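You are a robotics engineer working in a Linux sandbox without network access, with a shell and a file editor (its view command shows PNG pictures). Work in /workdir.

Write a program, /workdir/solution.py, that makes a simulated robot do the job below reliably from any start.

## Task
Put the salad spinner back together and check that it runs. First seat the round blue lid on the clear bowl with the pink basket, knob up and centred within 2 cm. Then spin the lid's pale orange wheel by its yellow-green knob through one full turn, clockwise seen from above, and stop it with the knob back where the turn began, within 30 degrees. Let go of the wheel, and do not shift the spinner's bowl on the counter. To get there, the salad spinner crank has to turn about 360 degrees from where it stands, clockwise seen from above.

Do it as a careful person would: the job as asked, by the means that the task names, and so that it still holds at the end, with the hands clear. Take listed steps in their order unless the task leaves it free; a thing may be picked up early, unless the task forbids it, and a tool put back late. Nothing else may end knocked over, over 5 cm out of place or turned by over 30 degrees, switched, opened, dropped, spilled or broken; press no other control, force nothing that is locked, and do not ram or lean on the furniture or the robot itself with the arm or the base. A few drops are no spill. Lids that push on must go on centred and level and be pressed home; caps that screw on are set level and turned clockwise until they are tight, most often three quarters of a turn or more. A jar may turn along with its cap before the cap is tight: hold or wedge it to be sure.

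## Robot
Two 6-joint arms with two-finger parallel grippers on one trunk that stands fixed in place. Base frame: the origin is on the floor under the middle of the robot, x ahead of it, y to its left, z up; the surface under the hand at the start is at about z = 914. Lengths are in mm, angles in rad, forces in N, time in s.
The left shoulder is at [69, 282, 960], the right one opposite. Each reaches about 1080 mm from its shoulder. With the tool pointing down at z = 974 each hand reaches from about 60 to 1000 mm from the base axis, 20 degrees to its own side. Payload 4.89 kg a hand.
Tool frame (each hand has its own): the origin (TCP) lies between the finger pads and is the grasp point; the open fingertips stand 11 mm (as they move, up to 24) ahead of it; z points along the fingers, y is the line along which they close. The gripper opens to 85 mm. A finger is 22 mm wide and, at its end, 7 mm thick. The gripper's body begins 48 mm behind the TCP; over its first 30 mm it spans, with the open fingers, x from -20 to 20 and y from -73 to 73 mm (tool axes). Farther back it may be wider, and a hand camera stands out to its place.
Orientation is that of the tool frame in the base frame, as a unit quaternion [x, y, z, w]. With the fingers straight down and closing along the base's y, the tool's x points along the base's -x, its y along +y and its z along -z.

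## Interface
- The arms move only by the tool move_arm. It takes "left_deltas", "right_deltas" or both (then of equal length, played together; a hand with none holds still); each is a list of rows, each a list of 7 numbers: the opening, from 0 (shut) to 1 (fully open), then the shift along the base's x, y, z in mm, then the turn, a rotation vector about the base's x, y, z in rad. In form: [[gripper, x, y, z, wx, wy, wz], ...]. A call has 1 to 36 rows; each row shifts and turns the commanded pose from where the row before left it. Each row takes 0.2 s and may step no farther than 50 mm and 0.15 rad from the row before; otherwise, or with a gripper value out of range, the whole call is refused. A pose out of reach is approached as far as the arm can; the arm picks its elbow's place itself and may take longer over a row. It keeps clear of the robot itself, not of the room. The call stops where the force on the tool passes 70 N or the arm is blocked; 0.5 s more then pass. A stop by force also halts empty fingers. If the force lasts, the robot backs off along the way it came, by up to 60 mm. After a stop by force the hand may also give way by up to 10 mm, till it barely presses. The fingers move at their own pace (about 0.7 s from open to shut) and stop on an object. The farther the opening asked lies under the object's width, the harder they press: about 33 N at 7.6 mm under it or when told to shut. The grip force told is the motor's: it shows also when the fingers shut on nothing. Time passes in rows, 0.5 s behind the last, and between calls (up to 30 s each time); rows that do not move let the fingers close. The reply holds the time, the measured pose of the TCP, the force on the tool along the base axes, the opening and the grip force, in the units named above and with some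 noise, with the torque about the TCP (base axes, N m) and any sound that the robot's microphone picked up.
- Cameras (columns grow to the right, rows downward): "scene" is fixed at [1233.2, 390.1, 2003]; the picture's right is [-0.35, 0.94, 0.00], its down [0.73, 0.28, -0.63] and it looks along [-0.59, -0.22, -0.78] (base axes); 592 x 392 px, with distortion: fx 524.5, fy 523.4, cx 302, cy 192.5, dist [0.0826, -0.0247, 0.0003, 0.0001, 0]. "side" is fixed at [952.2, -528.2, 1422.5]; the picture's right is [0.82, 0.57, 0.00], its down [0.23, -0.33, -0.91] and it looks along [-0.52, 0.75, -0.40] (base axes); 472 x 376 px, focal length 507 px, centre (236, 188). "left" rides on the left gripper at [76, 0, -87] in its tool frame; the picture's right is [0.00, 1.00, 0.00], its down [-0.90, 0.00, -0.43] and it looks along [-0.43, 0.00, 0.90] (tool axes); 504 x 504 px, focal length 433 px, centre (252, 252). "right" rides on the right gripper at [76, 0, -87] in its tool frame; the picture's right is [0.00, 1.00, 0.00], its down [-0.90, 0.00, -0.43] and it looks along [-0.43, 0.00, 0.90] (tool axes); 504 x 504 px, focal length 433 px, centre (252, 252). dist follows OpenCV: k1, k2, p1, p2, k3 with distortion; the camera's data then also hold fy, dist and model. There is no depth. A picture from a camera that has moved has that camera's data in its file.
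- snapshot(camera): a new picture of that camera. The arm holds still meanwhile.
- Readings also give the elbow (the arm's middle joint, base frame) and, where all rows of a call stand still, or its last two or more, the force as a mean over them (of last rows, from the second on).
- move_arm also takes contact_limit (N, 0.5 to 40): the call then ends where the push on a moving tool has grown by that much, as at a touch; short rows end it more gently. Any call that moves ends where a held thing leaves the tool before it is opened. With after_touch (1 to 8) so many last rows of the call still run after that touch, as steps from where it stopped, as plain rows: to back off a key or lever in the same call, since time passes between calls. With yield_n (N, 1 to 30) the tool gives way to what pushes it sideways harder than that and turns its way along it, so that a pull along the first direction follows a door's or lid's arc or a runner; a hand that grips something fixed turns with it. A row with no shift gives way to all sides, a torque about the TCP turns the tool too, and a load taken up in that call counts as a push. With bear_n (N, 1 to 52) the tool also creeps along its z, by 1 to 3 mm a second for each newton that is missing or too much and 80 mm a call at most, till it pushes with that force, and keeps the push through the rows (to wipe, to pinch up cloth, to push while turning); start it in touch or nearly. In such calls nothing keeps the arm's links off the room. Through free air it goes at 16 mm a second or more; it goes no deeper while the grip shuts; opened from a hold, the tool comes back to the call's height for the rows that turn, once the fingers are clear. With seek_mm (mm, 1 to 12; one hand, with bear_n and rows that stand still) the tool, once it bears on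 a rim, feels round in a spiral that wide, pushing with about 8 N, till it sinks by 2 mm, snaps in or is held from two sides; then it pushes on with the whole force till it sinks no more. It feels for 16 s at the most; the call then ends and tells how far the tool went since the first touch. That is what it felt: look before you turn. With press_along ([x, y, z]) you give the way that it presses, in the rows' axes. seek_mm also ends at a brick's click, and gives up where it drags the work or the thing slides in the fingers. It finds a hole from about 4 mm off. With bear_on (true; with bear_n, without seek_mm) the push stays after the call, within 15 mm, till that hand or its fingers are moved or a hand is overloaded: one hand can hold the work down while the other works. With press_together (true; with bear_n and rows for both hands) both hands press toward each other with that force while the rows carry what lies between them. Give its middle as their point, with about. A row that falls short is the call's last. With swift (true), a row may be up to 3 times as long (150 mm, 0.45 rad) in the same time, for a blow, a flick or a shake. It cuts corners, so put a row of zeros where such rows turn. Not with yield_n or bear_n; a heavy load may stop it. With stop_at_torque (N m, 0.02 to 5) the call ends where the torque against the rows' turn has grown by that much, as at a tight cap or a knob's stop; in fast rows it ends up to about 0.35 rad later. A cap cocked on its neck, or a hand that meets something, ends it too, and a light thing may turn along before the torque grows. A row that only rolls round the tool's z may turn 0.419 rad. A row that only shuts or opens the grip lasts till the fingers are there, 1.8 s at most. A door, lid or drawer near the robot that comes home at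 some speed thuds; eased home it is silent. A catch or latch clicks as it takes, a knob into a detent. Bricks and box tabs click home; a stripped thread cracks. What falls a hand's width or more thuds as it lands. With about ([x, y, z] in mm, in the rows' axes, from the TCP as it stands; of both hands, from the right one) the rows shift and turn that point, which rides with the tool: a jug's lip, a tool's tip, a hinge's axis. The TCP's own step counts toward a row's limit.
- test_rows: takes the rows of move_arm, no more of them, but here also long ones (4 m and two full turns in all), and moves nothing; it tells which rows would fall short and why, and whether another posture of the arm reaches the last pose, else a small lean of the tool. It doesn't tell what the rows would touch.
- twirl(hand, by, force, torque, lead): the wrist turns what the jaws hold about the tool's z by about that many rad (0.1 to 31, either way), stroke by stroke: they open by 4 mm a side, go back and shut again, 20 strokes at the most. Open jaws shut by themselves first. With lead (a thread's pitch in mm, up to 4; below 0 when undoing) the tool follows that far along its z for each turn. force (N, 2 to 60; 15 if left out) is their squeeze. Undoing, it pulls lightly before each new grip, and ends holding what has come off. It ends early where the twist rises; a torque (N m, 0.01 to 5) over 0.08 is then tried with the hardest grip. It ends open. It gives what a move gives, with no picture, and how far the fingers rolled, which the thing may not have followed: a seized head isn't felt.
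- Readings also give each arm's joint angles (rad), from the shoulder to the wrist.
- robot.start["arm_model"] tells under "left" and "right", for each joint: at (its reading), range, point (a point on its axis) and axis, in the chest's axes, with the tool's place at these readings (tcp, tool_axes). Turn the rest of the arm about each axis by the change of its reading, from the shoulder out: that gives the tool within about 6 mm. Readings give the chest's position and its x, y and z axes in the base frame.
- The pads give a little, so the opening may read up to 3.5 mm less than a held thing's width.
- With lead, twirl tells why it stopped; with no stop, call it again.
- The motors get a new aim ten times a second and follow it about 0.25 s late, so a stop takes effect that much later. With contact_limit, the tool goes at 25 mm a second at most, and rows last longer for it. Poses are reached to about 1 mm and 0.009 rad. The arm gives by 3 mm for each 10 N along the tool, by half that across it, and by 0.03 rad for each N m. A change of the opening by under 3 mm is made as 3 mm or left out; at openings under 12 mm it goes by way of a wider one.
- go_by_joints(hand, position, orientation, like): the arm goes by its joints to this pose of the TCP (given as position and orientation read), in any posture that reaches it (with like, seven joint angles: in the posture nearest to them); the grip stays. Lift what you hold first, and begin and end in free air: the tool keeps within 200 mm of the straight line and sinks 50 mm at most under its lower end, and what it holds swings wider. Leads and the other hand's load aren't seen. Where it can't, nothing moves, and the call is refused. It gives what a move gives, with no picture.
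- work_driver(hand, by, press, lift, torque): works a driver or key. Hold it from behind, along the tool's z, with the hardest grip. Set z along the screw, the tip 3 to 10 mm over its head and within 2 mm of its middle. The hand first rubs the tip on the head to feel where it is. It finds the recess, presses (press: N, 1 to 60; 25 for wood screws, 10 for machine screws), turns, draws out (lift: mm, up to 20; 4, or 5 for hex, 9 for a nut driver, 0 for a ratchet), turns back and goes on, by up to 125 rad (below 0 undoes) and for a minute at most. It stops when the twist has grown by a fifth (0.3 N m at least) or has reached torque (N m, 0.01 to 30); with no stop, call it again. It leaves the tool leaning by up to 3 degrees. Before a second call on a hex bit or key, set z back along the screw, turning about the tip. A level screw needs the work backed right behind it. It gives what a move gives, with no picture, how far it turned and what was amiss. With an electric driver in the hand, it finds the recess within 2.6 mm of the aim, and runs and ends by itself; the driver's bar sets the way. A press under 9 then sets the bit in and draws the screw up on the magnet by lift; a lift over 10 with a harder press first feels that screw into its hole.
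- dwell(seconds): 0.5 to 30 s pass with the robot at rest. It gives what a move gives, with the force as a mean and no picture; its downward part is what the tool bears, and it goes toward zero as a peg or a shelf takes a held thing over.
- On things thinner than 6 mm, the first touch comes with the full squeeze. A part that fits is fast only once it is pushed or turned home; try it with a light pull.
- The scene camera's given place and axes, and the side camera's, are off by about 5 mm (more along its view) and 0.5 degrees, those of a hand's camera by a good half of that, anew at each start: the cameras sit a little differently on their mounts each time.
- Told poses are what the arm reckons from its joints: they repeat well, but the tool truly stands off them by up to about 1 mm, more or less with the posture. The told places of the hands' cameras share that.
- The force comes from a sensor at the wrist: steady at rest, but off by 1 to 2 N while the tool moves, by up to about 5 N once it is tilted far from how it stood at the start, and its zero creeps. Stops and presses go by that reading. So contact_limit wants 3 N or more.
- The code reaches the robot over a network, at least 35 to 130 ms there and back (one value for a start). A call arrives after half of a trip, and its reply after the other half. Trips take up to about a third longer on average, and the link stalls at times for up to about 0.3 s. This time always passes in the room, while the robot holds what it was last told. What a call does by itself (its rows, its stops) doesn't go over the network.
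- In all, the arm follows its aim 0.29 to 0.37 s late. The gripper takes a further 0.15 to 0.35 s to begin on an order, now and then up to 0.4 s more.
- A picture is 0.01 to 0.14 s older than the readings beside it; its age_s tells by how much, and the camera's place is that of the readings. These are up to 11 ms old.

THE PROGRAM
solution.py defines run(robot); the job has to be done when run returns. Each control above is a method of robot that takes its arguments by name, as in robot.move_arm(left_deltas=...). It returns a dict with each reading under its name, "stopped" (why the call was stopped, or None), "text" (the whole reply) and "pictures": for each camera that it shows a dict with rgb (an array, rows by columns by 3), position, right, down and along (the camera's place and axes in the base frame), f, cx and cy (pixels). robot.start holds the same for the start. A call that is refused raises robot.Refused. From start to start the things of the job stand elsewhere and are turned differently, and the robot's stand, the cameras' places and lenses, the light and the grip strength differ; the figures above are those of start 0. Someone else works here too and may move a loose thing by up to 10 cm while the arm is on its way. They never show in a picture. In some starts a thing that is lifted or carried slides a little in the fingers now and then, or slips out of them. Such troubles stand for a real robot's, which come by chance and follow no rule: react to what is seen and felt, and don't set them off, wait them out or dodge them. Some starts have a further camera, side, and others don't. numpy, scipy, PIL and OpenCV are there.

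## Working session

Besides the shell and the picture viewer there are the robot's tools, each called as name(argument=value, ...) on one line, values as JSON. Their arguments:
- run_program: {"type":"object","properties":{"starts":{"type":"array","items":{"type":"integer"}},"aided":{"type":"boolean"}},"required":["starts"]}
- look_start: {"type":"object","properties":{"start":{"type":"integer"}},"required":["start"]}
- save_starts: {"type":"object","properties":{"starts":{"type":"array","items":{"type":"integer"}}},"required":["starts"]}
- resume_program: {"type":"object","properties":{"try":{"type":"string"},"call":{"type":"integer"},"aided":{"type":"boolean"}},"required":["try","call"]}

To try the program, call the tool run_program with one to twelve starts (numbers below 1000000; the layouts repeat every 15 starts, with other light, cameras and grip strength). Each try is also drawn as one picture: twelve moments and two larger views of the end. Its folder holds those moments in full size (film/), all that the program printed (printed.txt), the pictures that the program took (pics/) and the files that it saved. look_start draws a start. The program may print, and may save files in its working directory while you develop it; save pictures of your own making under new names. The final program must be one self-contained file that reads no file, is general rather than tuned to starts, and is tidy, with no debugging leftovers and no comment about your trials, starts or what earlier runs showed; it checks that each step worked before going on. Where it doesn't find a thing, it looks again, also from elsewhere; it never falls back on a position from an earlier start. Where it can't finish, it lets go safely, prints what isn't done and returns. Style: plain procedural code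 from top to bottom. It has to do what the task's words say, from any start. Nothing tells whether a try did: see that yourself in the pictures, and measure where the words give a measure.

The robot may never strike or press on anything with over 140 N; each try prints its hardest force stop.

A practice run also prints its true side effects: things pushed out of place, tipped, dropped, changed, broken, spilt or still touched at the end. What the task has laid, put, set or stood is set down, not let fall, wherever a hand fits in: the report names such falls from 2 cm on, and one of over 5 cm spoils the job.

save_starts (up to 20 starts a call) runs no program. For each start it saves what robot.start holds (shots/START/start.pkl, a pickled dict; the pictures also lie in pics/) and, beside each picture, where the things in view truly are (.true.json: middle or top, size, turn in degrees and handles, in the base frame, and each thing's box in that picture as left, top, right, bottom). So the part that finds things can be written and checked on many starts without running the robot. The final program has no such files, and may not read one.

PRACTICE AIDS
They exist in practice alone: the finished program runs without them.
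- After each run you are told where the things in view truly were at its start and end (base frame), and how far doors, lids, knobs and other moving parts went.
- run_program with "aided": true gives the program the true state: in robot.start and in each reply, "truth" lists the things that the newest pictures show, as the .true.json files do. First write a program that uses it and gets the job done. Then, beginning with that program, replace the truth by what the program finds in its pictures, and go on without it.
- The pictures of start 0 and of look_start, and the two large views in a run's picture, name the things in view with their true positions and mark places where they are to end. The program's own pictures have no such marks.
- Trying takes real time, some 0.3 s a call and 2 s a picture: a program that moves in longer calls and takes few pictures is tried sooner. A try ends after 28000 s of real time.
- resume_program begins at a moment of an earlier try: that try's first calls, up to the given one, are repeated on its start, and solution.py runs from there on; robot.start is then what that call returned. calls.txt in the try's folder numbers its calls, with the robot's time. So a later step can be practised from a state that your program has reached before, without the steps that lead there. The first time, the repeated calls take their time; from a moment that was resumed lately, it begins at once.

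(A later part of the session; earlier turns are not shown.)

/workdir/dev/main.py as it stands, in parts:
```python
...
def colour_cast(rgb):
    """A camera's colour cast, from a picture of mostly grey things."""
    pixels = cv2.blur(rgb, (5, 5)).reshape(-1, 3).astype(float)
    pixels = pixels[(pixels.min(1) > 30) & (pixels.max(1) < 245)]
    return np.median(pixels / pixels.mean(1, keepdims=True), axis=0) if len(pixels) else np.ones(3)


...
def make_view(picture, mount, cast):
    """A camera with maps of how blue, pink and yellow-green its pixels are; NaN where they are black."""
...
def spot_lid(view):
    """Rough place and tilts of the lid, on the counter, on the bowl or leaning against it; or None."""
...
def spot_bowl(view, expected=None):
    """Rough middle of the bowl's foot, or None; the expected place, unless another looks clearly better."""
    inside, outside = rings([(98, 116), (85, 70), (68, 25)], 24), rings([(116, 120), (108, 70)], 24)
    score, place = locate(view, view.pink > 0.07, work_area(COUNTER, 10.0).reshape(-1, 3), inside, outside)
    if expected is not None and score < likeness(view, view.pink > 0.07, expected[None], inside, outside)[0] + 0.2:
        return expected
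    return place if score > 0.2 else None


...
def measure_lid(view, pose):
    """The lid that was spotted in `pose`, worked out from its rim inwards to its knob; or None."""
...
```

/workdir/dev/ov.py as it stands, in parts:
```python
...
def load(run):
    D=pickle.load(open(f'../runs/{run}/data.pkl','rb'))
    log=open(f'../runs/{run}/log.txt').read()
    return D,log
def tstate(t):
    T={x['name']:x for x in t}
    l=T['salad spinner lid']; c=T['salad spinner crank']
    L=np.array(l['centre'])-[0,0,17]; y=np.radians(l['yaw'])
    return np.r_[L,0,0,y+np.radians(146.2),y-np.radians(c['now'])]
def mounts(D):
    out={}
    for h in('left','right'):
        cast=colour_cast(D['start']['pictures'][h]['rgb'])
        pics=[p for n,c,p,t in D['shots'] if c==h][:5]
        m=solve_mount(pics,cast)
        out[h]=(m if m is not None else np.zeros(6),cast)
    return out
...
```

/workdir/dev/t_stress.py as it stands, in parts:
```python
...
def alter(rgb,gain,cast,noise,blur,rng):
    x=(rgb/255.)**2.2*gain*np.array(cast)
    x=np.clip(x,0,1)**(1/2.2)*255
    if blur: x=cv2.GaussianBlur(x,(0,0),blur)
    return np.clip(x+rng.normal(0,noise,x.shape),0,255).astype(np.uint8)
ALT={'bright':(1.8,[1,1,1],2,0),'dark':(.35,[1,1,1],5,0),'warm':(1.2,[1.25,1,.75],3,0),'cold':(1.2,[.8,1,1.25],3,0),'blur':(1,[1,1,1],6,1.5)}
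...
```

```bash
cd /workdir; sed -n 420,900p dev/main.py; cat dev/devlog.py; cat dev/t_stress.py
```

```text
    """A pose over the given one that is above all of the spinner; nearer the robot if the reach needs it."""
    over = at_height(position, max(position[2], SEAT + 110))
    places = [over - back * unit(heading(rig, hand, position)) for back in range(0, 100, 5)]
    return next((place for place in places if reaches(rig, hand, place, orientation)), places[-1]), orientation


def travel(rig, hand, position, orientation):
    """Take an empty hand to a pose in free air, over the top of the things."""
    ends = (pose_of(rig, hand), (position, orientation))
    return follow(rig, hand, [clear_above(rig, hand, *end) for end in ends if end[0][2] < SEAT + 110] + [ends[1]])


def park(rig, hand):
    """Take a hand back to its own side, out of the way."""
    position = np.array([400.0, 450.0 * SIDE[hand], 1250.0])
    if np.linalg.norm(pose_of(rig, hand)[0] - position) > 20:
        travel(rig, hand, position, facing(0.0))


# ------------------------------------------------------------------------------------ looking

def snapshot(rig, camera):
    """A picture taken once the arms have come to rest."""
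    rig.now = rig.robot.dwell(seconds=0.5)
    return rig.robot.snapshot(camera=camera)["pictures"][camera]


def look(rig, camera):
    return make_view(snapshot(rig, camera), rig.mount[camera], rig.cast[camera])


def look_at(rig, hand, target, distance, lean=0.0, aside=0.0):
    """A hand's view of `target`, clear of the fingers, from as steeply above as `lean` and the reach allow."""
    in_tool = HAND_CAMERA + distance * np.array([-0.3, 0.0, 0.954])
    for lean in np.arange(lean, 65 * DEG, 2 * DEG):
        orientation = facing(heading(rig, hand, target) + aside, lean)
        position = target - orientation.apply(in_tool)
        if reaches(rig, hand, position, orientation):
            travel(rig, hand, position, orientation)
            break
    set_opening(rig, hand, 1.0)
    return look(rig, hand)


def calibrate(rig, hand):
    """Find how a hand's camera really sits on its mount; where that fails, its told pose has to do."""
    stations = ((560, 1190, -55, 0), (560, 1320, 0, 0), (560, 1190, 55, 0), (660, 1195, 0, 0), (520, 1200, 0, 20))
    pictures = []
    for y in (200.0, 100.0):
        for x, z, towards, lean in stations:
            travel(rig, hand, np.array([x, y * SIDE[hand], z]), facing(towards * DEG, lean * DEG))
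            pictures.append(snapshot(rig, hand))
        mount = solve_mount(pictures, rig.cast[hand])
        if mount is not None:
            rig.mount[hand] = mount
            break
    park(rig, hand)


def places_to_look(rig, spot, last_seen):
    """Where a thing was last seen, then where the fixed cameras see it, then all over the counter."""
    if last_seen is not None:
        yield last_seen
    for camera in rig.fixed_cameras:
        place = spot(look(rig, camera))
        if place is not None:
            yield place
    for x, y in itertools.product((650.0, 820.0), (-200.0, 50.0, 300.0)):
        yield np.array([x, y, COUNTER])


def search(rig, hand, spot, measure, top, last_seen):
    """Find and measure a thing, `top` high, with a hand's camera; None if it is nowhere to be seen."""
    park(rig, OTHER[hand])
    for place in places_to_look(rig, spot, last_seen):
        for distance, aside in ((350, 0), (350, 0), (310, 25), (390, -25)):
            aimed = place[:3]
            view = look_at(rig, hand, aimed + top * UP, distance, aside=aside * DEG)
            place = spot(view)
            if place is None:
                break
            found = measure(view, place) if np.linalg.norm(place[:3] - aimed) < 40 else None
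            if found is not None:
                return found
    return None


def bowl_has_moved(rig):
    """Whether the scene camera sees the open bowl elsewhere than it did before."""
    before, seen = rig.bowl_in_scene, spot_bowl(look(rig, "scene"), rig.bowl_in_scene)
    if seen is None:
        return False
    rig.bowl_in_scene = seen
    return before is not None and apart(before, seen) > 12


def find_bowl(rig, hand, last_seen=None):
    bowl = search(rig, hand, spot_bowl, lambda view, place: measure_bowl(view, place, BASKET[:1]), 118, last_seen)
    if bowl is None:
        raise CannotFinish("the bowl is nowhere to be seen")
    return bowl


def find_lid(rig, hand, last_seen=None):
    lid = search(rig, hand, spot_lid, measure_lid, 35, last_seen)
    if lid is None:
        raise CannotFinish("the lid is nowhere to be seen lying knob up")
    return lid


def check_bowl(rig, hand, bowl):
    """Look under the lid from the side. Returns the bowl's place, which is new only if it has moved."""
    for lean, aside in ((52, 0), (46, 15), (58, -15)):
        view = look_at(rig, hand, bowl + 85 * UP, 480, lean * DEG, aside * DEG)
        for place in (bowl, spot_bowl(view)):
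            seen = None if place is None else measure_bowl(view, place, BASKET)
            if seen is not None:
                return seen if apart(seen, bowl) > 6 else bowl
    return bowl


# ----------------------------------------------------------------------------- moving the lid

def grip_pose(lid, orientation, higher=0.0):
    """The hand's pose with the knob between its pads; `orientation` is meant for a level lid."""
    lean = np.arccos(min(1.0, -orientation.apply(UP)[2]))
    from_knob = (KNOB_MIDDLE + higher + 7 * lean) * UP - orientation.apply(10 * UP)
    return lid.knob + lid.tilt.apply(from_knob), lid.tilt * orientation


def carry_pose(rig, hand, lid, held, place):
    """The pose that brings the lid, held in the pose `held`, level to `place`; the hand turns with its arm."""
    turn = spin(heading(rig, hand, place) - heading(rig, hand, lid.middle)) * lid.tilt.inv()
    return place + turn.apply(held[0] - lid.middle), turn * held[1]


def clears_bowl(pose, bowl):
    """Whether the gripper and its camera stay off the bowl."""
    return all(corner[2] > RIM + 8 or apart(corner, bowl) > BOWL_RADIUS + 12
               for corner in pose[0] + pose[1].apply(HAND_CORNERS))


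def on_bowl(lid):
    return lid.middle[2] > RIM - 25


def is_seated(lid, bowl, tolerance):
    return apart(lid.middle, bowl) < tolerance and abs(lid.middle[2] - SEAT) < 5 and lid.tilt.magnitude() < 4 * DEG


def routes_for(rig, lid, bowl):
    """Routes for the lid's underside: those that end over the bowl, and those that only bring it next to it."""
    low, high = COUNTER + LOW_LIFT, RIM + OVER_RIM
    if on_bowl(lid):
        return [[at_height(place, max(high, lid.middle[2] + LOW_LIFT)) for place in (lid.middle, bowl)]], []

    towards = bearing(lid.middle - bowl)
    if lid.tilt.magnitude() > 10 * DEG:
        return [], [[at_height(bowl + (BESIDE + 15) * unit(towards), low)]]
    places = [at_height(bowl + BESIDE * unit(towards + swing * DEG), low) for swing in sorted(range(-30, 31, 10), key=abs)]
    places = [place for place in places if place[0] > rig.safe_from_edge] or [max(places, key=lambda place: place[0])]
    nearest = min(places, key=lambda place: place[0])
    lifted = [at_height(lid.middle, low)] if apart(lid.middle, bowl) > BESIDE + 10 else []
    return ([lifted + [place, at_height(place, high), at_height(bowl, high)] for place in places],
            [lifted + [nearest]] if apart(nearest, lid.middle) > 15 else [])


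def plan_carry(rig, lid, bowl):
    """Choose a hand, its way to hold the knob and a route; one to the bowl if there is any."""
    hands = sorted(OTHER, key=lambda hand: apart(bowl, rig.base[hand]))
    holds = [(lean, 0) for lean in range(0, 21, 4)] + [(0, twist) for twist in (30, -30, 60, -60, 90, -90, 120, -120)]
    for routes in routes_for(rig, lid, bowl):
        for (lean, twist), hand, route in itertools.product(holds, hands, routes):
            orientation = facing(heading(rig, hand, lid.middle), lean * DEG, twist * DEG)
            held = grip_pose(lid, orientation)
            poses = [held, grip_pose(lid, orientation, HOVER)] + [carry_pose(rig, hand, lid, held, place) for place in route]
            if all(reaches(rig, hand, *pose) and clears_bowl(pose, bowl) for pose in poses):
                return SimpleNamespace(hand=hand, orientation=orientation, route=route)
    raise CannotFinish("the arms cannot reach the lid and the bowl")


def straddle_knob(rig, hand, lid, orientation, higher=0.0):
    """Bring the open fingers down round the knob. Returns the lid as last seen, or None if it has moved."""
    set_opening(rig, hand, STRADDLE)
    above = grip_pose(lid, orientation, HOVER)
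    travel(rig, hand, *above)
    for _ in range(3):
        lid = fit_lid(look(rig, hand), lid.state)
        if lid is None:
            return None
        above = grip_pose(lid, orientation, HOVER)
        if np.linalg.norm(above[0] - pose_of(rig, hand)[0]) < 4:
            break
        follow(rig, hand, [above])
    else:
        return None
    follow(rig, hand, [grip_pose(lid, orientation, higher)], step=5, contact_limit=5)
    lid = fit_lid(look(rig, hand), lid.state)
    if lid is not None and np.linalg.norm(grip_pose(lid, orientation, higher)[0] - pose_of(rig, hand)[0]) < 4.5:
        return lid
    follow(rig, hand, [above])
    return None


def holds_knob(rig, hand):
    return rig.opening[hand] == 0 and abs(rig.now[hand + "_finger_gap"] - KNOB_WIDTH) < 5


def carry(rig, hand, lid, place):
    """Carry the held lid to a place, level. Returns it as it is seen there, or None if it has slipped."""
    held = pose_of(rig, hand)
    poses = [carry_pose(rig, hand, lid, held, place)]
    if lid.tilt.magnitude() > 10 * DEG:
        poses.insert(0, (held[0] + lid.tilt.apply(20 * UP), held[1]))
    step = np.clip(np.linalg.norm(place - lid.middle) / 4, 5, 30)
    if not (holds_knob(rig, hand) and follow(rig, hand, poses, step) and holds_knob(rig, hand)):
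        return None
    lid = fit_lid(look(rig, hand), moved_lid(lid, held, poses[-1]).state, 5, 3 * DEG)
    if lid is None or lid.tilt.magnitude() > 8 * DEG:
        return None
    slid = grip_pose(lid, poses[-1][1])[0] - pose_of(rig, hand)[0]
    return lid if abs(slid[2]) < 6 else None


def let_go(rig, hand):
    """Lower what the hand holds till it rests, open the fingers and lift them off."""
    if holds_knob(rig, hand):
        rise(rig, hand, COUNTER + KNOB_MIDDLE - pose_of(rig, hand)[0][2], step=3, contact_limit=4)
    set_opening(rig, hand, STRADDLE)
    rise(rig, hand, HOVER)


def move_lid(rig, plan, lid, bowl):
    """Take the lid by its knob and set it down at the route's end, or sooner if anything is amiss.

    Returns the bowl's place, which is checked before the lid goes down on it.
    """
    hand = plan.hand
    park(rig, OTHER[hand])
    lid = straddle_knob(rig, hand, lid, plan.orientation)
    if lid is None:
        return bowl
    set_opening(rig, hand, 0.0)
    for place in plan.route:
        lid = carry(rig, hand, lid, place)
        if lid is None or (not on_bowl(lid) and bowl_has_moved(rig)):
            break
    else:
        if apart(place, bowl) < 1:
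            bowl = check_bowl(rig, OTHER[hand], bowl)
            for _ in range(3):
                lid = carry(rig, hand, lid, at_height(bowl, RIM + 12))
                if lid is None or apart(lid.middle, bowl) < 1.5:
                    break
    let_go(rig, hand)
    return bowl


# ----------------------------------------------------------------------------------- cranking

def crank(rig, hand, lid, by):
    """Push the knob round by up to about half a turn, clockwise if `by` is positive."""
    park(rig, OTHER[hand])
    towards = heading(rig, hand, lid.axle)
    farthest = make_lid(np.r_[lid.state[:6], towards])
    lean = next((lean for lean in np.arange(0, 18, 2) * DEG
                 if reaches(rig, hand, *grip_pose(farthest, facing(towards, lean), 20))), 18 * DEG)
    higher = 4 + 25 * lean

    # The fingers close along the knob's path; they are alike, so the wrist's range can be centred on the stroke.
    twist = wrap(2 * (lid.state[6] - towards - by / 2)) / 2 + by / 2
    first, last = np.clip([twist, twist - by], -MOST_TWIST, MOST_TWIST)
    lid = straddle_knob(rig, hand, lid, facing(towards, lean, first), higher)
    if lid is None:
        return
    set_opening(rig, hand, CAGE)

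    # The hand runs ahead of the knob by the play between the fingers, and goes back by it at the end.
    play = np.sign(by) * ((CAGE * FULL_GAP - KNOB_WIDTH) / 2 + PAD_GIVE) / CRANK_RADIUS
    poses = []
    for share in np.linspace(0, 1, int(abs(by) / (5.5 * DEG)) + 2)[1:]:
        ahead = make_lid(np.r_[lid.state[:6], lid.state[6] - share * (by + play)])
        poses.append(grip_pose(ahead, facing(towards, lean, first + share * (last - first)), higher))
    poses.append(grip_pose(make_lid(np.r_[lid.state[:6], lid.state[6] - by]), facing(towards, lean, last), higher))
    follow(rig, hand, poses)
    set_opening(rig, hand, STRADDLE)
    rise(rig, hand, HOVER)


# ------------------------------------------------------------------------------------ the job

def nearer_hand(rig, point):
    return min(OTHER, key=lambda hand: apart(point, rig.base[hand]))


def seat_lid(rig, lid, bowl, tolerance):
    """Work on till the lid is seen to be seated. Returns the lid and the bowl's place."""
    hand, times_on_bowl = nearer_hand(rig, bowl), 0
    for attempt in range(14):
        if on_bowl(lid):
            times_on_bowl += 1
            if not is_seated(lid, bowl, tolerance):
                bowl = check_bowl(rig, OTHER[hand], bowl)
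            if is_seated(lid, bowl, tolerance if times_on_bowl < 3 else ROUGH_FIT):
                return lid, bowl
        elif attempt:
            bowl = find_bowl(rig, nearer_hand(rig, bowl), bowl)
        plan = plan_carry(rig, lid, bowl)
        hand = plan.hand
        bowl = move_lid(rig, plan, lid, bowl)
        position = pose_of(rig, hand)[0]
        lid = find_lid(rig, hand, at_height(position, SEAT if apart(position, bowl) < 150 else COUNTER))
    raise CannotFinish("the lid would not stay seated")


def turn_wheel(rig, lid, bowl, goal):
    """Crank by `goal`, looking after each stroke. Returns the lid, the bowl's place and the angle turned."""
    hand, turned = nearer_hand(rig, bowl), 0.0
    for _ in range(8):
        by = goal - turned if abs(goal - turned) < 200 * DEG else np.pi
        before = lid.wheel_angle
        crank(rig, hand, lid, by)
        lid, bowl = seat_lid(rig, find_lid(rig, hand, lid.middle), bowl, ROUGH_FIT)
        turned += by / 2 + wrap(lid.wheel_angle - before - by / 2)
        if abs(goal - turned) < 10 * DEG:
            return lid, bowl, turned
    raise CannotFinish("the wheel would not follow")


def do_job(rig):
    for hand in OTHER:
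        park(rig, hand)
    for hand in OTHER:
        calibrate(rig, hand)
    rig.bowl_in_scene = spot_bowl(look(rig, "scene"))
    bowl = find_bowl(rig, "left", rig.bowl_in_scene)
    lid = find_lid(rig, nearer_hand(rig, bowl))
    first_angle = lid.wheel_angle
    rig.safe_from_edge = min(lid.middle[0], bowl[0]) - 30

    lid, bowl = seat_lid(rig, lid, bowl, CLOSE_FIT)
    rig.undone = "the wheel has not made its full turn"

    # The turn begins where the wheel stood; if it was knocked round on the way, it is put back first.
    if abs(wrap(lid.wheel_angle - first_angle)) > 20 * DEG:
        lid, bowl, _ = turn_wheel(rig, lid, bowl, wrap(first_angle - lid.wheel_angle))
    lid, bowl, turned = turn_wheel(rig, lid, bowl, 2 * np.pi + wrap(first_angle - lid.wheel_angle) / 2)
    print(f"Done: the lid sits {apart(lid.middle, bowl):.1f} mm off the bowl's middle, "
          f"and the wheel has turned {turned / DEG:.0f} degrees clockwise.")


def run(robot):
    start = robot.start
    cameras = list(start["pictures"])
    rig = SimpleNamespace(
        robot=robot, now=start, opening={"left": 1.0, "right": 1.0},
        base={hand: np.add(start["chest position"], start["arm_model"][hand]["point"][0]) for hand in OTHER},
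        cast={camera: colour_cast(start["pictures"][camera]["rgb"]) for camera in cameras},
        mount={camera: np.zeros(6) for camera in cameras},
        fixed_cameras=[camera for camera in cameras if camera not in OTHER],
        bowl_in_scene=None, safe_from_edge=None,
        undone="the lid is not seated and the wheel is not turned")
    try:
        do_job(rig)
    except (CannotFinish, robot.Refused) as reason:
        print(f"Not finished: {rig.undone}; {reason}.")
    for hand in OTHER:
        if rig.opening[hand] == 0:
            let_go(rig, hand)
        park(rig, hand)


# ---- development logging (not part of the final program)
import time as _time, pickle as _pickle
_log = open("log.txt", "w")
_depth = [0]
_state = {"truth": None, "clock": 0}
def _fmt(v):
    if v is None or isinstance(v, (str, bool, np.bool_)):
        return str(v)
    if isinstance(v, SimpleNamespace):
        if hasattr(v, "state"):
            s = v.state
            return "lid(%.1f %.1f %.1f tilt %.1f %.1f ax %.1f cr %.1f wa %.1f)" % (*s[:3], *(s[3:] / DEG), wrap(v.wheel_angle) / DEG)
        if hasattr(v, "route"):
            return "plan(%s lean %.0f %s)" % (v.hand, np.degrees(np.arccos(min(1, -v.orientation.apply(UP)[2]))), [np.round(r).tolist() for r in v.route])
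        return "."
    if isinstance(v, Rotation):
        return "R"
    if isinstance(v, np.ndarray):
        return str(np.round(v, 3 if np.abs(v).max() < 8 else 1).tolist()) if v.size < 8 else "arr"
    if isinstance(v, (float, np.floating)):
        return "%.2f" % v
    if isinstance(v, (list, tuple)):
        return "[" + ",".join(_fmt(x) for x in v[:4]) + "]"
    if isinstance(v, (int, np.integer)):
        return str(v)
    return "."
def _say(text):
    _log.write("%6.1f %s%s\n" % (_state["clock"], "  " * _depth[0], text)); _log.flush()
def _wrap(name, entry=True):
    fn = globals()[name]
    def inner(*a, **k):
        if entry:
            _say("%s(%s)" % (name, ", ".join(x for x in (_fmt(x) for x in a) if x != ".")))
        _depth[0] += 1
        try:
            r = fn(*a, **k)
        finally:
            _depth[0] -= 1
        if r is not None or not entry or name.startswith("find") or name == "straddle_knob":
            _say("%s -> %s" % (name, _fmt(r)))
        return r
    globals()[name] = inner
for _n in ("calibrate", "find_bowl", "find_lid", "check_bowl", "straddle_knob", "carry", "let_go", "move_lid", "crank", "seat_lid", "turn_wheel", "pick_up"):
    if _n in globals(): _wrap(_n)
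for _n in ("solve_mount", "spot_lid", "spot_bowl", "measure_bowl", "fit_lid", "plan_carry", "lid_in_hand", "bowl_has_moved"):
    if _n in globals(): _wrap(_n, False)
_fo = fit_outlines
def fit_outlines(*a, **k):
    r = _fo(*a, **k)
    _say("  agreed %s" % np.round(r[1], 2).tolist())
    return r
class _Robot:
    def __init__(self, robot):
        self._r = robot; self.start = robot.start; self.Refused = robot.Refused; self.n = 0; self.shots = []
    def __getattr__(self, name):
        fn = getattr(self._r, name)
        def inner(**k):
            r = fn(**k); self.n += 1
            _state["clock"] = r.get("clock", _state["clock"])
            if name == "move_arm":
                hand = "left" if "left_deltas" in k else "right"
                rows = k[hand + "_deltas"]
                want = np.sum([x[1:4] for x in rows], 0)
                if r["stopped"] or np.linalg.norm(r[hand + "_force"]) > 6 or "contact_limit" in k:
                    _say("#%d move %s %d rows -> %s F %s gap %s stopped %s" % (self.n, hand, len(rows), r[hand + "_position"], r[hand + "_force"], r[hand + "_finger_gap"], r["stopped"]))
            if name == "snapshot":
                t = r.get("truth") or []
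                txt = ""
                for thing in t:
                    nm = thing.get("name", "")
                    if nm == "salad spinner lid":
                        txt += " | lid %s tilt %s yaw %s" % (np.subtract(thing["centre"], [0, 0, 17]).tolist(), thing["tilt"], thing["yaw"])
                    if nm == "salad spinner":
                        txt += " | bowl %s" % thing["centre"][:2]
                    if nm == "salad spinner crank":
                        txt += " | crank %s" % thing["now"]
                _say("#%d snap %s%s" % (self.n, k["camera"], txt))
                self.shots.append((self.n, k["camera"], r["pictures"][k["camera"]], t))
            return r
        return inner
_run = run
def run(robot):
    proxy = _Robot(robot)
    try:
        _run(proxy)
    finally:
        _pickle.dump({"start": {k: v for k, v in robot.start.items()}, "shots": proxy.shots}, open("data.pkl", "wb"))
import pickle, glob, os, main
from ov import *
from multiprocessing import Pool
def alter(rgb,gain,cast,noise,blur,rng):
    x=(rgb/255.)**2.2*gain*np.array(cast)
    x=np.clip(x,0,1)**(1/2.2)*255
    if blur: x=cv2.GaussianBlur(x,(0,0),blur)
    return np.clip(x+rng.normal(0,noise,x.shape),0,255).astype(np.uint8)
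ALT={'bright':(1.8,[1,1,1],2,0),'dark':(.35,[1,1,1],5,0),'warm':(1.2,[1.25,1,.75],3,0),'cold':(1.2,[.8,1,1.25],3,0),'blur':(1,[1,1,1],6,1.5)}
def one(path):
    out=[]; rng=np.random.default_rng(1)
    run=os.path.basename(path); D,log=load(run)
    if not os.path.exists(path+'/mounts.pkl'): pickle.dump(mounts(D),open(path+'/mounts.pkl','wb'))
    M=pickle.load(open(path+'/mounts.pkl','rb')); L=log.split('\n')
    near=[int(re.search(r'#(\d+)',L[i-2]).group(1)) for i,l in enumerate(L) if 'fit_lid -> lid' in l and 'snap' in L[i-2]]
    wide=[int(re.search(r'#(\d+)',L[i-1]).group(1)) for i,l in enumerate(L) if 'spot_lid -> [' in l and ('snap left' in L[i-1] or 'snap right' in L[i-1])]
    bowl=[int(re.search(r'#(\d+)',L[i-3]).group(1)) for i,l in enumerate(L) if 'measure_bowl -> [' in l and 'snap' in L[i-3]][:1]
    for name,a in ALT.items():
      for n,c,p,t in D['shots']:
        T={x['name']:x for x in t}
        if n not in near[::3]+wide[:2]+bowl: continue
        v=make_view(dict(p,rgb=alter(p['rgb'],*a,rng)),M[c][0],colour_cast(alter(D['start']['pictures'][c]['rgb'],*a,rng)))
        if n in bowl:
            sp=spot_bowl(v); b=None if sp is None else measure_bowl(v,sp,BASKET[:1])
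            out.append((name,'bowl',run,n,99 if b is None else apart(b,T['salad spinner']['centre']))); continue
        if 'salad spinner crank' not in T: continue
        ts=tstate(t)
        if n in near: lid=fit_lid(v,ts+[1,-1,0,0,0,.02,.02])
        else:
            sp=spot_lid(v); lid=None if sp is None else measure_lid(v,sp)
        out.append((name,'near' if n in near else 'wide',run,n,99 if lid is None else np.linalg.norm(lid.middle-ts[:3])))
    return out
if __name__=='__main__':
    R=[r for o in Pool(2).map(one,[p for pat in sys.argv[1:] for p in sorted(glob.glob('../runs/'+pat))]) for r in o]
    for name in ALT:
        for kind in('bowl','wide','near'):
            r=[x for x in R if x[:2]==(name,kind)]
            print(name,kind,len(r),'med %.1f'%np.median([x[4] for x in r]),[(x[2][9:],x[3],round(x[4])) for x in r if x[4]>4][:8])
```

```bash
cd /workdir/dev; cat ov.py shots.py; sed -i 's/inside, outside)\[0\] + 0.2:/inside, outside)[0] + 0.14:/' main.py; grep -n "0.14" main.py; python3 shots.py 018_start5 47 50; grep -n -A14 '#47' ../runs/018_start5/log.txt | head -40
```

```text
import pickle, sys, re
from main import *
def lid_bodies(state):
    lid=make_lid(state); return [o+lid.tilt.apply(rings(LID_PARTS[n])) for o,n in((lid.middle,"body"),(lid.middle,"recess"),(lid.axle,"wheel"),(lid.knob,"knob"))]
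from PIL import Image
def load(run):
    D=pickle.load(open(f'../runs/{run}/data.pkl','rb'))
    log=open(f'../runs/{run}/log.txt').read()
    return D,log
def tstate(t):
    T={x['name']:x for x in t}
    l=T['salad spinner lid']; c=T['salad spinner crank']
    L=np.array(l['centre'])-[0,0,17]; y=np.radians(l['yaw'])
    return np.r_[L,0,0,y+np.radians(146.2),y-np.radians(c['now'])]
def mounts(D):
    out={}
    for h in('left','right'):
        cast=colour_cast(D['start']['pictures'][h]['rgb'])
        pics=[p for n,c,p,t in D['shots'] if c==h][:5]
        m=solve_mount(pics,cast)
        out[h]=(m if m is not None else np.zeros(6),cast)
    return out
if __name__=='__main__':
    D,log=load(sys.argv[1]); M=mounts(D); ims=[]
    for n,c,p,t in D['shots']:
        if str(n) in sys.argv[2:]:
            v=make_view(p,*M[c]); im=cv2.resize(p['rgb'],None,fx=1.5,fy=1.5)
            for b in lid_bodies(tstate(t)):
                px=project(v,b); h=cv2.convexHull(px.astype(np.float32))[:,0]
                for q in h: cv2.circle(im,tuple(np.round((q+.5)*1.5-.5).astype(int).tolist()),1,(255,0,0),-1)
            ims.append(im)
    Image.fromarray(np.concatenate(ims,1)).save('ov.png')
import pickle, sys, numpy as np, cv2
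from PIL import Image
D=pickle.load(open(f'../runs/{sys.argv[1]}/data.pkl','rb'))
ims=[cv2.resize(p['rgb'],(400,400)) for n,c,p,t in D['shots'] if str(n) in sys.argv[2:]]
while len(ims)%4 and len(ims)>4: ims.append(ims[0]*0)
rows=[np.concatenate(ims[i:i+4],1) for i in range(0,len(ims),4)]
Image.fromarray(np.concatenate(rows,0)).save('ov.png')
261:    if expected is not None and score < likeness(view, view.pink > 0.07, expected[None], inside, outside)[0] + 0.14:
398:        count = int(max(np.linalg.norm(shift) / step, np.linalg.norm(turn) / 0.14)) + 1
28:  57.8   #47 snap left | lid [703.0, -112.0, 914.0] tilt 0 yaw -17.0 | bowl [730.0, 319.0] | crank 0.0
29-  57.8   spot_lid -> [678.8, -96.4, 914.0, 0.0, 0.0]
30-  63.0   #50 snap left | lid [703.0, -112.0, 914.0] tilt 0 yaw -17.0 | bowl [730.0, 319.0] | crank 0.0
31-  63.0   spot_lid -> [707.0, -116.0, 914.0, 0.0, 0.0]
32-  63.0     agreed [0.88]
33-  63.0     agreed [0.86, 0.91]
34-  63.0       agreed [1.0, 0.91, 1.0, 0.88]
35-  63.0   fit_lid -> lid(702.9 -111.9 913.6 tilt 0.1 0.1 ax 129.1 cr 342.9 wa 146.2)
36-  63.0       agreed [1.0, 0.91, 1.0, 0.88]
37-  63.0   fit_lid -> lid(702.9 -111.9 913.7 tilt 0.0 0.0 ax 129.0 cr 342.8 wa 146.2)
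38-  63.0 find_lid -> lid(702.9 -111.9 913.7 tilt 0.0 0.0 ax 129.0 cr 342.8 wa 146.2)
39-  63.0 seat_lid(lid(702.9 -111.9 913.7 tilt 0.0 0.0 ax 129.0 cr 342.8 wa 146.2), [729.9, 319.1, 914.0], 4.00)
40-  63.0   plan_carry -> plan(left lean 4 [[703.0, -112.0, 929.0], [714.0, 58.0, 929.0], [714.0, 58.0, 1067.0], [730.0, 319.0, 1067.0]])
41-  63.0   move_lid(plan(left lean 4 [[703.0, -112.0, 929.0], [714.0, 58.0, 929.0], [714.0, 58.0, 1067.0], [730.0, 319.0, 1067.0]]), lid(702.9 -111.9 913.7 tilt 0.0 0.0 ax 129.0 cr 342.8 wa 146.2), [729.9, 319.1, 914.0])
42-  63.0     straddle_knob(left, lid(702.9 -111.9 913.7 tilt 0.0 0.0 ax 129.0 cr 342.8 wa 146.2), R)
```

View /workdir/dev/ov.png

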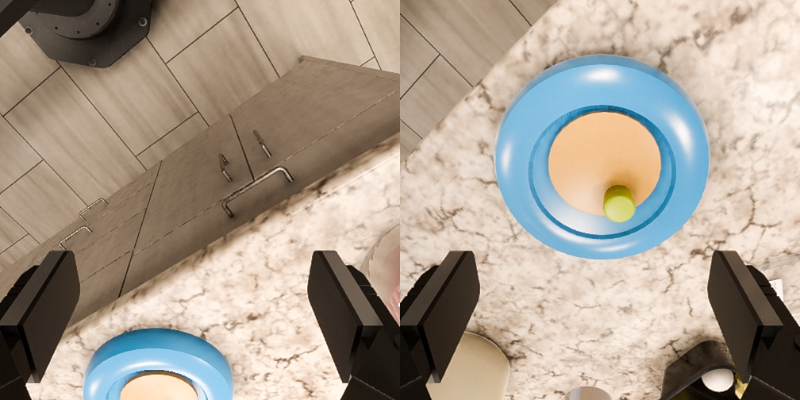

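```bash
cd /workdir/dev; sed -n 14,32p ../runs/018_start5/log.txt | cut -c1-200; python3 - <<'E'
import pickle
from PIL import Image
D=pickle.load(open('../runs/018_start5/data.pkl','rb'))
for n,c,p,t in D['shots']:
    if n in (41,42,43,44) : print(n,c); Image.fromarray(p['rgb']).resize((1184,784)).save('ov.png')
E
```

```text
  40.6   solve_mount -> [-1.199, 0.507, 2.471, 0.001, 0.002, 0.001]
  45.8 #36 snap scene | lid [703.0, -112.0, 914.0] tilt 0 yaw -17.0 | bowl [730.0, 319.0] | crank 0.0
  45.8 spot_bowl -> [702.3, 251.3, 914.0]
  45.8 find_bowl(left, [702.3, 251.3, 914.0])
  49.7   #39 snap left | lid [703.0, -112.0, 914.0] tilt 0 yaw -17.0 | bowl [730.0, 319.0] | crank 0.0
  49.7   spot_bowl -> [736.0, 318.0, 914.0]
  52.1   #42 snap left | lid [703.0, -112.0, 914.0] tilt 0 yaw -17.0 | bowl [730.0, 319.0] | crank 0.0
  52.1   spot_bowl -> [726.0, 318.0, 914.0]
  52.1       agreed [0.88]
  52.1   measure_bowl -> [729.9, 319.1, 914.0]
  52.1 find_bowl -> [729.9, 319.1, 914.0]
  52.1 find_lid(left)
  53.5   #44 snap scene | lid [703.0, -112.0, 914.0] tilt 0 yaw -17.0 | bowl [730.0, 319.0] | crank 0.0
  53.5   spot_lid -> [415.5, 169.5, 914.0, 0.0, 0.0]
  57.8   #47 snap left | lid [703.0, -112.0, 914.0] tilt 0 yaw -17.0 | bowl [730.0, 319.0] | crank 0.0
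  57.8   spot_lid -> [678.8, -96.4, 914.0, 0.0, 0.0]
  63.0   #50 snap left | lid [703.0, -112.0, 914.0] tilt 0 yaw -17.0 | bowl [730.0, 319.0] | crank 0.0
  63.0   spot_lid -> [707.0, -116.0, 914.0, 0.0, 0.0]
  63.0     agreed [0.88]
42 left
44 scene
```

View /workdir/dev/ov.png

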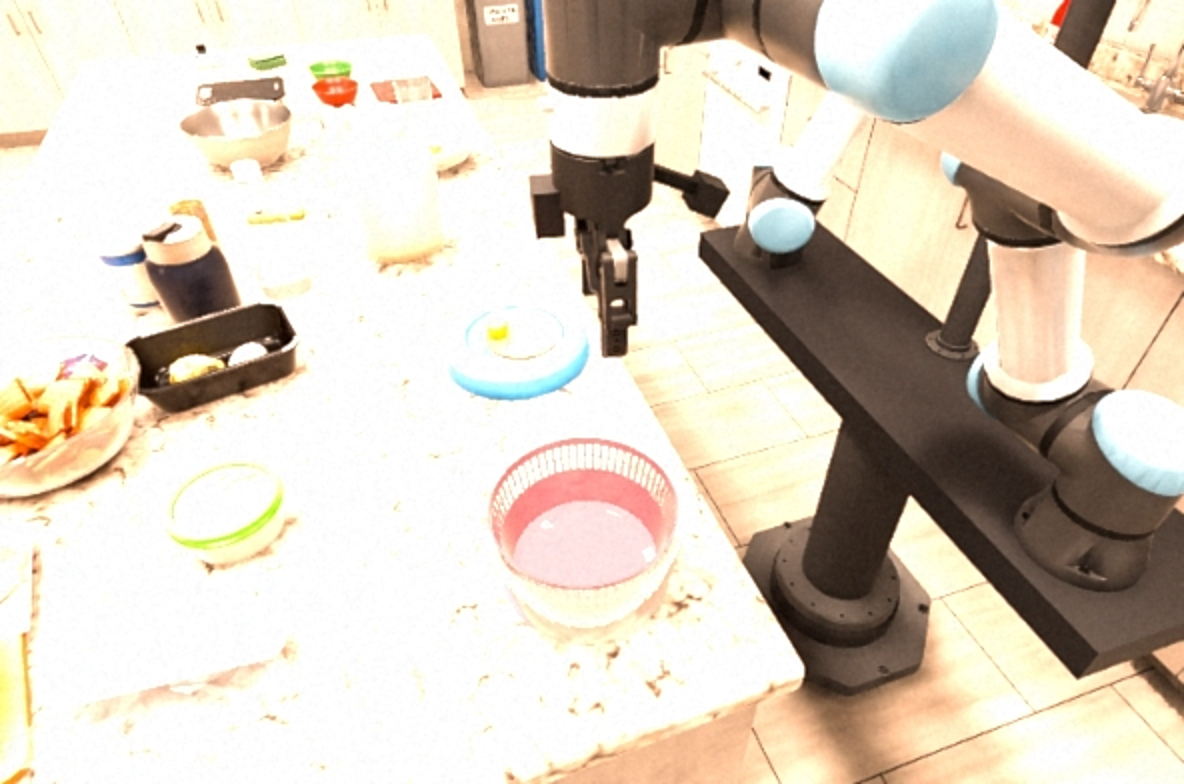

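```bash
cd /workdir/dev; cat > t_b.py <<'E'
from t_stress import *
cases=[('018_start2',44,'bright'),('018_start7',44,'bright'),('018_start8',44,'bright'),('018_start11',44,'bright'),('018_start5',50,'bright'),('018_start5',50,'warm'),('018_start8',82,'warm'),('018_start8',39,'bright')]
ims=[]
fo=main.fit_outlines
def f(*a,**k):
    r=fo(*a,**k); print('   ',np.round(r[0],2).tolist(),np.round(r[1],2).tolist()); return r
main.fit_outlines=f
for run,n0,name in cases:
    D,log=load(run); M=pickle.load(open(f'../runs/{run}/mounts.pkl','rb')); rng=np.random.default_rng(1); a=ALT[name]
    n,c,p,t=[s for s in D['shots'] if s[0]==n0][0]
    rgb=alter(p['rgb'],*a,rng); cast=colour_cast(alter(D['start']['pictures'][c]['rgb'],*a,rng))
    v=make_view(dict(p,rgb=rgb),M[c][0],cast)
    sp=spot_lid(v); print(run,n,name,np.round(cast,2),np.round(tstate(t),2).tolist(),sp)
    if sp is not None: print(main.measure_lid(v,sp) is not None)
    b=np.clip(np.nan_to_num(v.blue)*600+128,0,255).astype(np.uint8)
    ims.append(np.concatenate([cv2.resize(rgb,(250,250)),cv2.resize(np.dstack([b]*3),(250,250))],0))
Image.fromarray(np.concatenate(ims,1)).save('ov.png')
E
python3 t_b.py
```

```text
018_start2 44 bright [1.09 0.99 0.92] [685.0, -149.0, 914.0, 0.0, 0.0, 2.43, -0.12] [ 686. -154.  914.    0.    0.]
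    [685.67, -149.18, 912.4, -0.02, -0.02, 0.0, 0.0] [0.89]
    [685.31, -148.89, 914.67, 0.0, 0.0, 2.43, 0.0] [0.83, 0.74]
    [684.94, -148.72, 915.44, 0.01, 0.01, 2.43, 0.41] [0.08, 0.74, 0.99, 0.83]
False
018_start7 44 bright [1.04 1.   0.96] [622.0, -161.0, 914.0, 0.0, 0.0, 2.19, -0.37] [ 625.33333333 -163.33333333  914.            0.            0.        ]
    [622.89, -161.7, 912.63, -0.03, -0.03, 0.0, 0.0] [0.89]
    [622.96, -161.4, 914.74, -0.0, -0.0, 2.19, 0.0] [0.82, 0.9]
    [622.67, -161.07, 915.6, 0.0, -0.0, 2.18, 0.44] [0.2, 0.91, 1.0, 0.81]
False
018_start8 44 bright [1.14 1.01 0.85] [633.0, -172.0, 914.0, 0.0, 0.0, 2.17, -0.38] [ 636. -172.  914.    0.    0.]
    [633.23, -172.36, 910.73, -0.02, -0.03, 0.0, 0.0] [0.98]
    [633.07, -172.32, 912.19, 0.0, -0.02, 2.11, 0.0] [0.92, 0.88]
    [632.97, -171.89, 912.87, -0.0, -0.0, 2.15, 0.41] [0.17, 0.88, 1.0, 0.9]
False
018_start11 44 bright [1.18 1.   0.82] [708.0, -149.0, 914.0, 0.0, 0.0, -0.33, -2.88] [ 670. -106. 1040.    0.    0.]
    [683.48, -112.13, 1037.14, 0.07, -0.03, 0.0, 0.0] [0.3]
    [690.82, -116.96, 1029.92, 0.18, -0.2, 0.46, 0.0] [0.22, 0.21]
    [689.38, -110.08, 1034.0, 0.34, -0.15, 0.79, 3.27] [0.41, 0.37, 0.36]
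False
018_start5 50 bright [1.19 1.   0.81] [703.0, -112.0, 914.0, 0.0, 0.0, 2.25, -0.3] [ 703. -116.  914.    0.    0.]
    [703.4, -112.45, 911.63, -0.02, -0.03, 0.0, 0.0] [0.98]
    [703.72, -112.48, 910.6, -0.04, -0.04, 4.73, 0.0] [0.96, 0.27]
    [703.03, -112.09, 913.54, -0.0, -0.0, 4.5, 0.87] [0.19, 0.24, 1.0, 0.92]
False
018_start5 50 warm [1.29 0.99 0.72] [703.0, -112.0, 914.0, 0.0, 0.0, 2.25, -0.3] [ 6.76000000e+02 -4.20000000e+01  1.00439324e+03  8.20036509e-01
 -2.98468880e-01]
    [677.78, -53.77, 1005.54, 0.79, -0.25, 0.0, 0.0] [0.2]
    [677.41, -63.77, 983.43, 0.45, -0.12, 3.85, 0.0] [0.2, 0.22]
    [676.89, -65.07, 986.27, 0.43, -0.04, 3.69, 0.35] [0.39, 0.33, 0.16, 0.27]
False
018_start8 82 warm [1.23 1.01 0.77] [663.0, 234.0, 1040.0, 0.0, 0.0, 2.66, 0.13] [616.66666667 109.         914.           0.           0.        ]
    [622.95, 131.17, 931.41, -0.02, 0.03, 0.0, 0.0] [0.17]
    [630.87, 140.71, 969.53, 0.04, 0.16, 5.66, 0.0] [0.2, 0.16]
    [631.89, 132.69, 970.08, 0.13, 0.11, 6.23, 4.45] [0.2, 0.21, 0.17, 0.18]
False
018_start8 39 bright [1.14 1.01 0.85] [633.0, -172.0, 914.0, 0.0, 0.0, 2.17, -0.38] None
```

View /workdir/dev/ov.png

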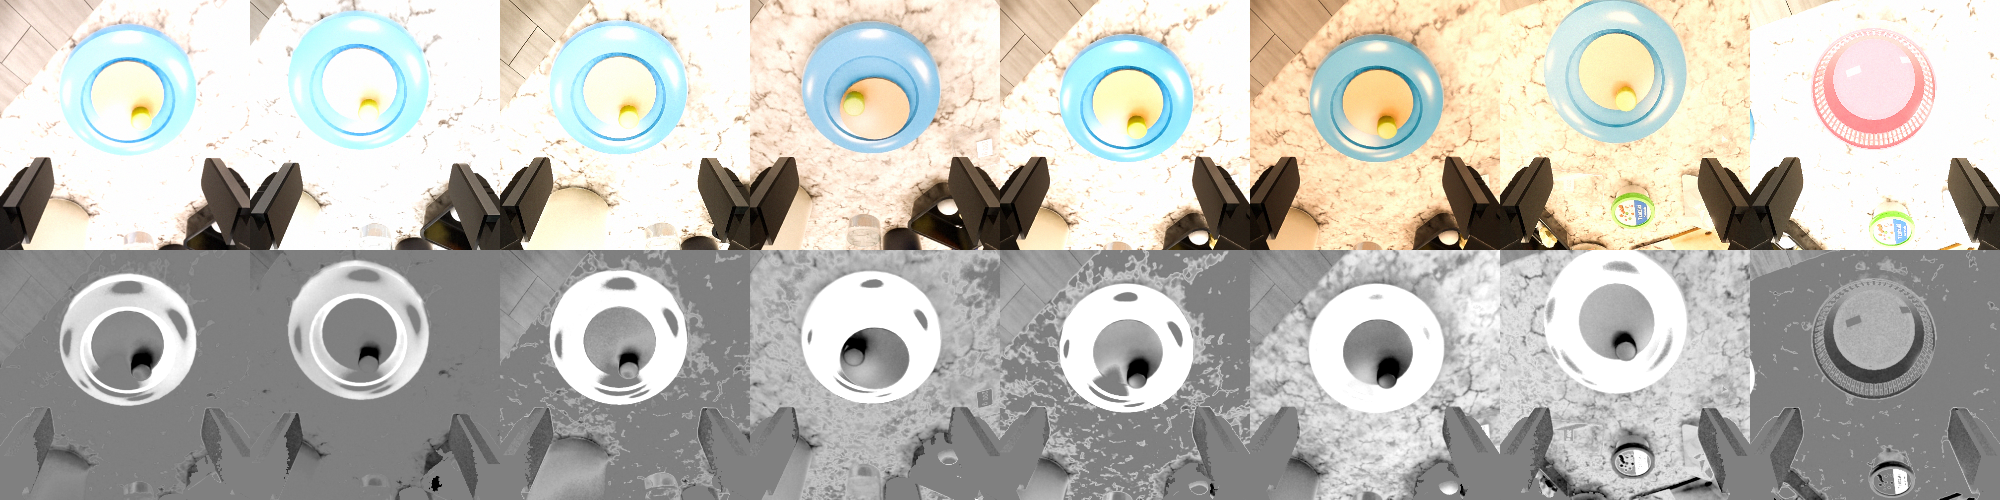

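```bash
cd /workdir/dev; cat > t_expo.py <<'E'
import pickle,glob,numpy as np,main
rows=[]
for s in range(80):
    try: S=pickle.load(open(f'../shots/{s}/start.pkl','rb'))
    except Exception as e: continue
    for c in('left','right','scene'):
        rgb=S['pictures'][c]['rgb']
        rows.append((s,c,np.percentile(rgb.min(2),90),np.percentile(rgb.max(2),90),(rgb.min(2)>245).mean(),*main.colour_cast(rgb)))
for c in('left','right','scene'):
    r=sorted([x for x in rows if x[1]==c],key=lambda x:-x[2])
    print(c,len(r),[(x[0],int(x[2]),round(x[4],2)) for x in r[:10]],'... med',r[len(r)//2][2],'min',[(x[0],int(x[2])) for x in r[-4:]])
    r=sorted([x for x in rows if x[1]==c],key=lambda x:-x[5]/x[7])
    print('  cast',[(x[0],round(x[5]/x[7],2)) for x in r[:6]+r[-4:]])
E
python3 t_expo.py
```

```text
left 80 [(62, 241, np.float64(0.08)), (28, 237, np.float64(0.03)), (71, 234, np.float64(0.03)), (20, 228, np.float64(0.0)), (27, 227, np.float64(0.01)), (5, 226, np.float64(0.01)), (40, 225, np.float64(0.0)), (43, 224, np.float64(0.01)), (55, 224, np.float64(0.0)), (8, 223, np.float64(0.0))] ... med 200.0 min [(41, 174), (69, 173), (14, 168), (23, 166)]
  cast [(13, np.float64(1.36)), (21, np.float64(1.34)), (5, np.float64(1.34)), (11, np.float64(1.32)), (23, np.float64(1.3)), (36, np.float64(1.3)), (40, np.float64(1.03)), (78, np.float64(1.03)), (3, np.float64(1.01)), (12, np.float64(0.99))]
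right 80 [(24, 254, np.float64(0.21)), (67, 244, np.float64(0.08)), (38, 243, np.float64(0.08)), (45, 243, np.float64(0.08)), (50, 243, np.float64(0.07)), (9, 237, np.float64(0.05)), (78, 237, np.float64(0.02)), (35, 232, np.float64(0.01)), (75, 229, np.float64(0.0)), (20, 227, np.float64(0.0))] ... med 202.0 min [(1, 180), (5, 179), (13, 171), (49, 160)]
  cast [(13, np.float64(1.42)), (3, np.float64(1.26)), (27, np.float64(1.26)), (66, np.float64(1.26)), (5, np.float64(1.23)), (33, np.float64(1.23)), (78, np.float64(1.03)), (58, np.float64(1.02)), (14, np.float64(0.99)), (61, np.float64(0.88))]
scene 80 [(5, 255, np.float64(0.43)), (25, 231, np.float64(0.01)), (16, 227, np.float64(0.02)), (39, 226, np.float64(0.01)), (28, 225, np.float64(0.0)), (56, 225, np.float64(0.01)), (17, 224, np.float64(0.0)), (2, 223, np.float64(0.0)), (19, 221, np.float64(0.01)), (32, 221, np.float64(0.0))] ... med 202.0 min [(67, 172), (27, 169), (77, 165), (62, 152)]
  cast [(5, np.float64(1.51)), (32, np.float64(1.37)), (13, np.float64(1.28)), (15, np.float64(1.28)), (27, np.float64(1.26)), (7, np.float64(1.24)), (0, np.float64(1.04)), (47, np.float64(1.03)), (45, np.float64(1.03)), (78, np.float64(1.0))]
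```

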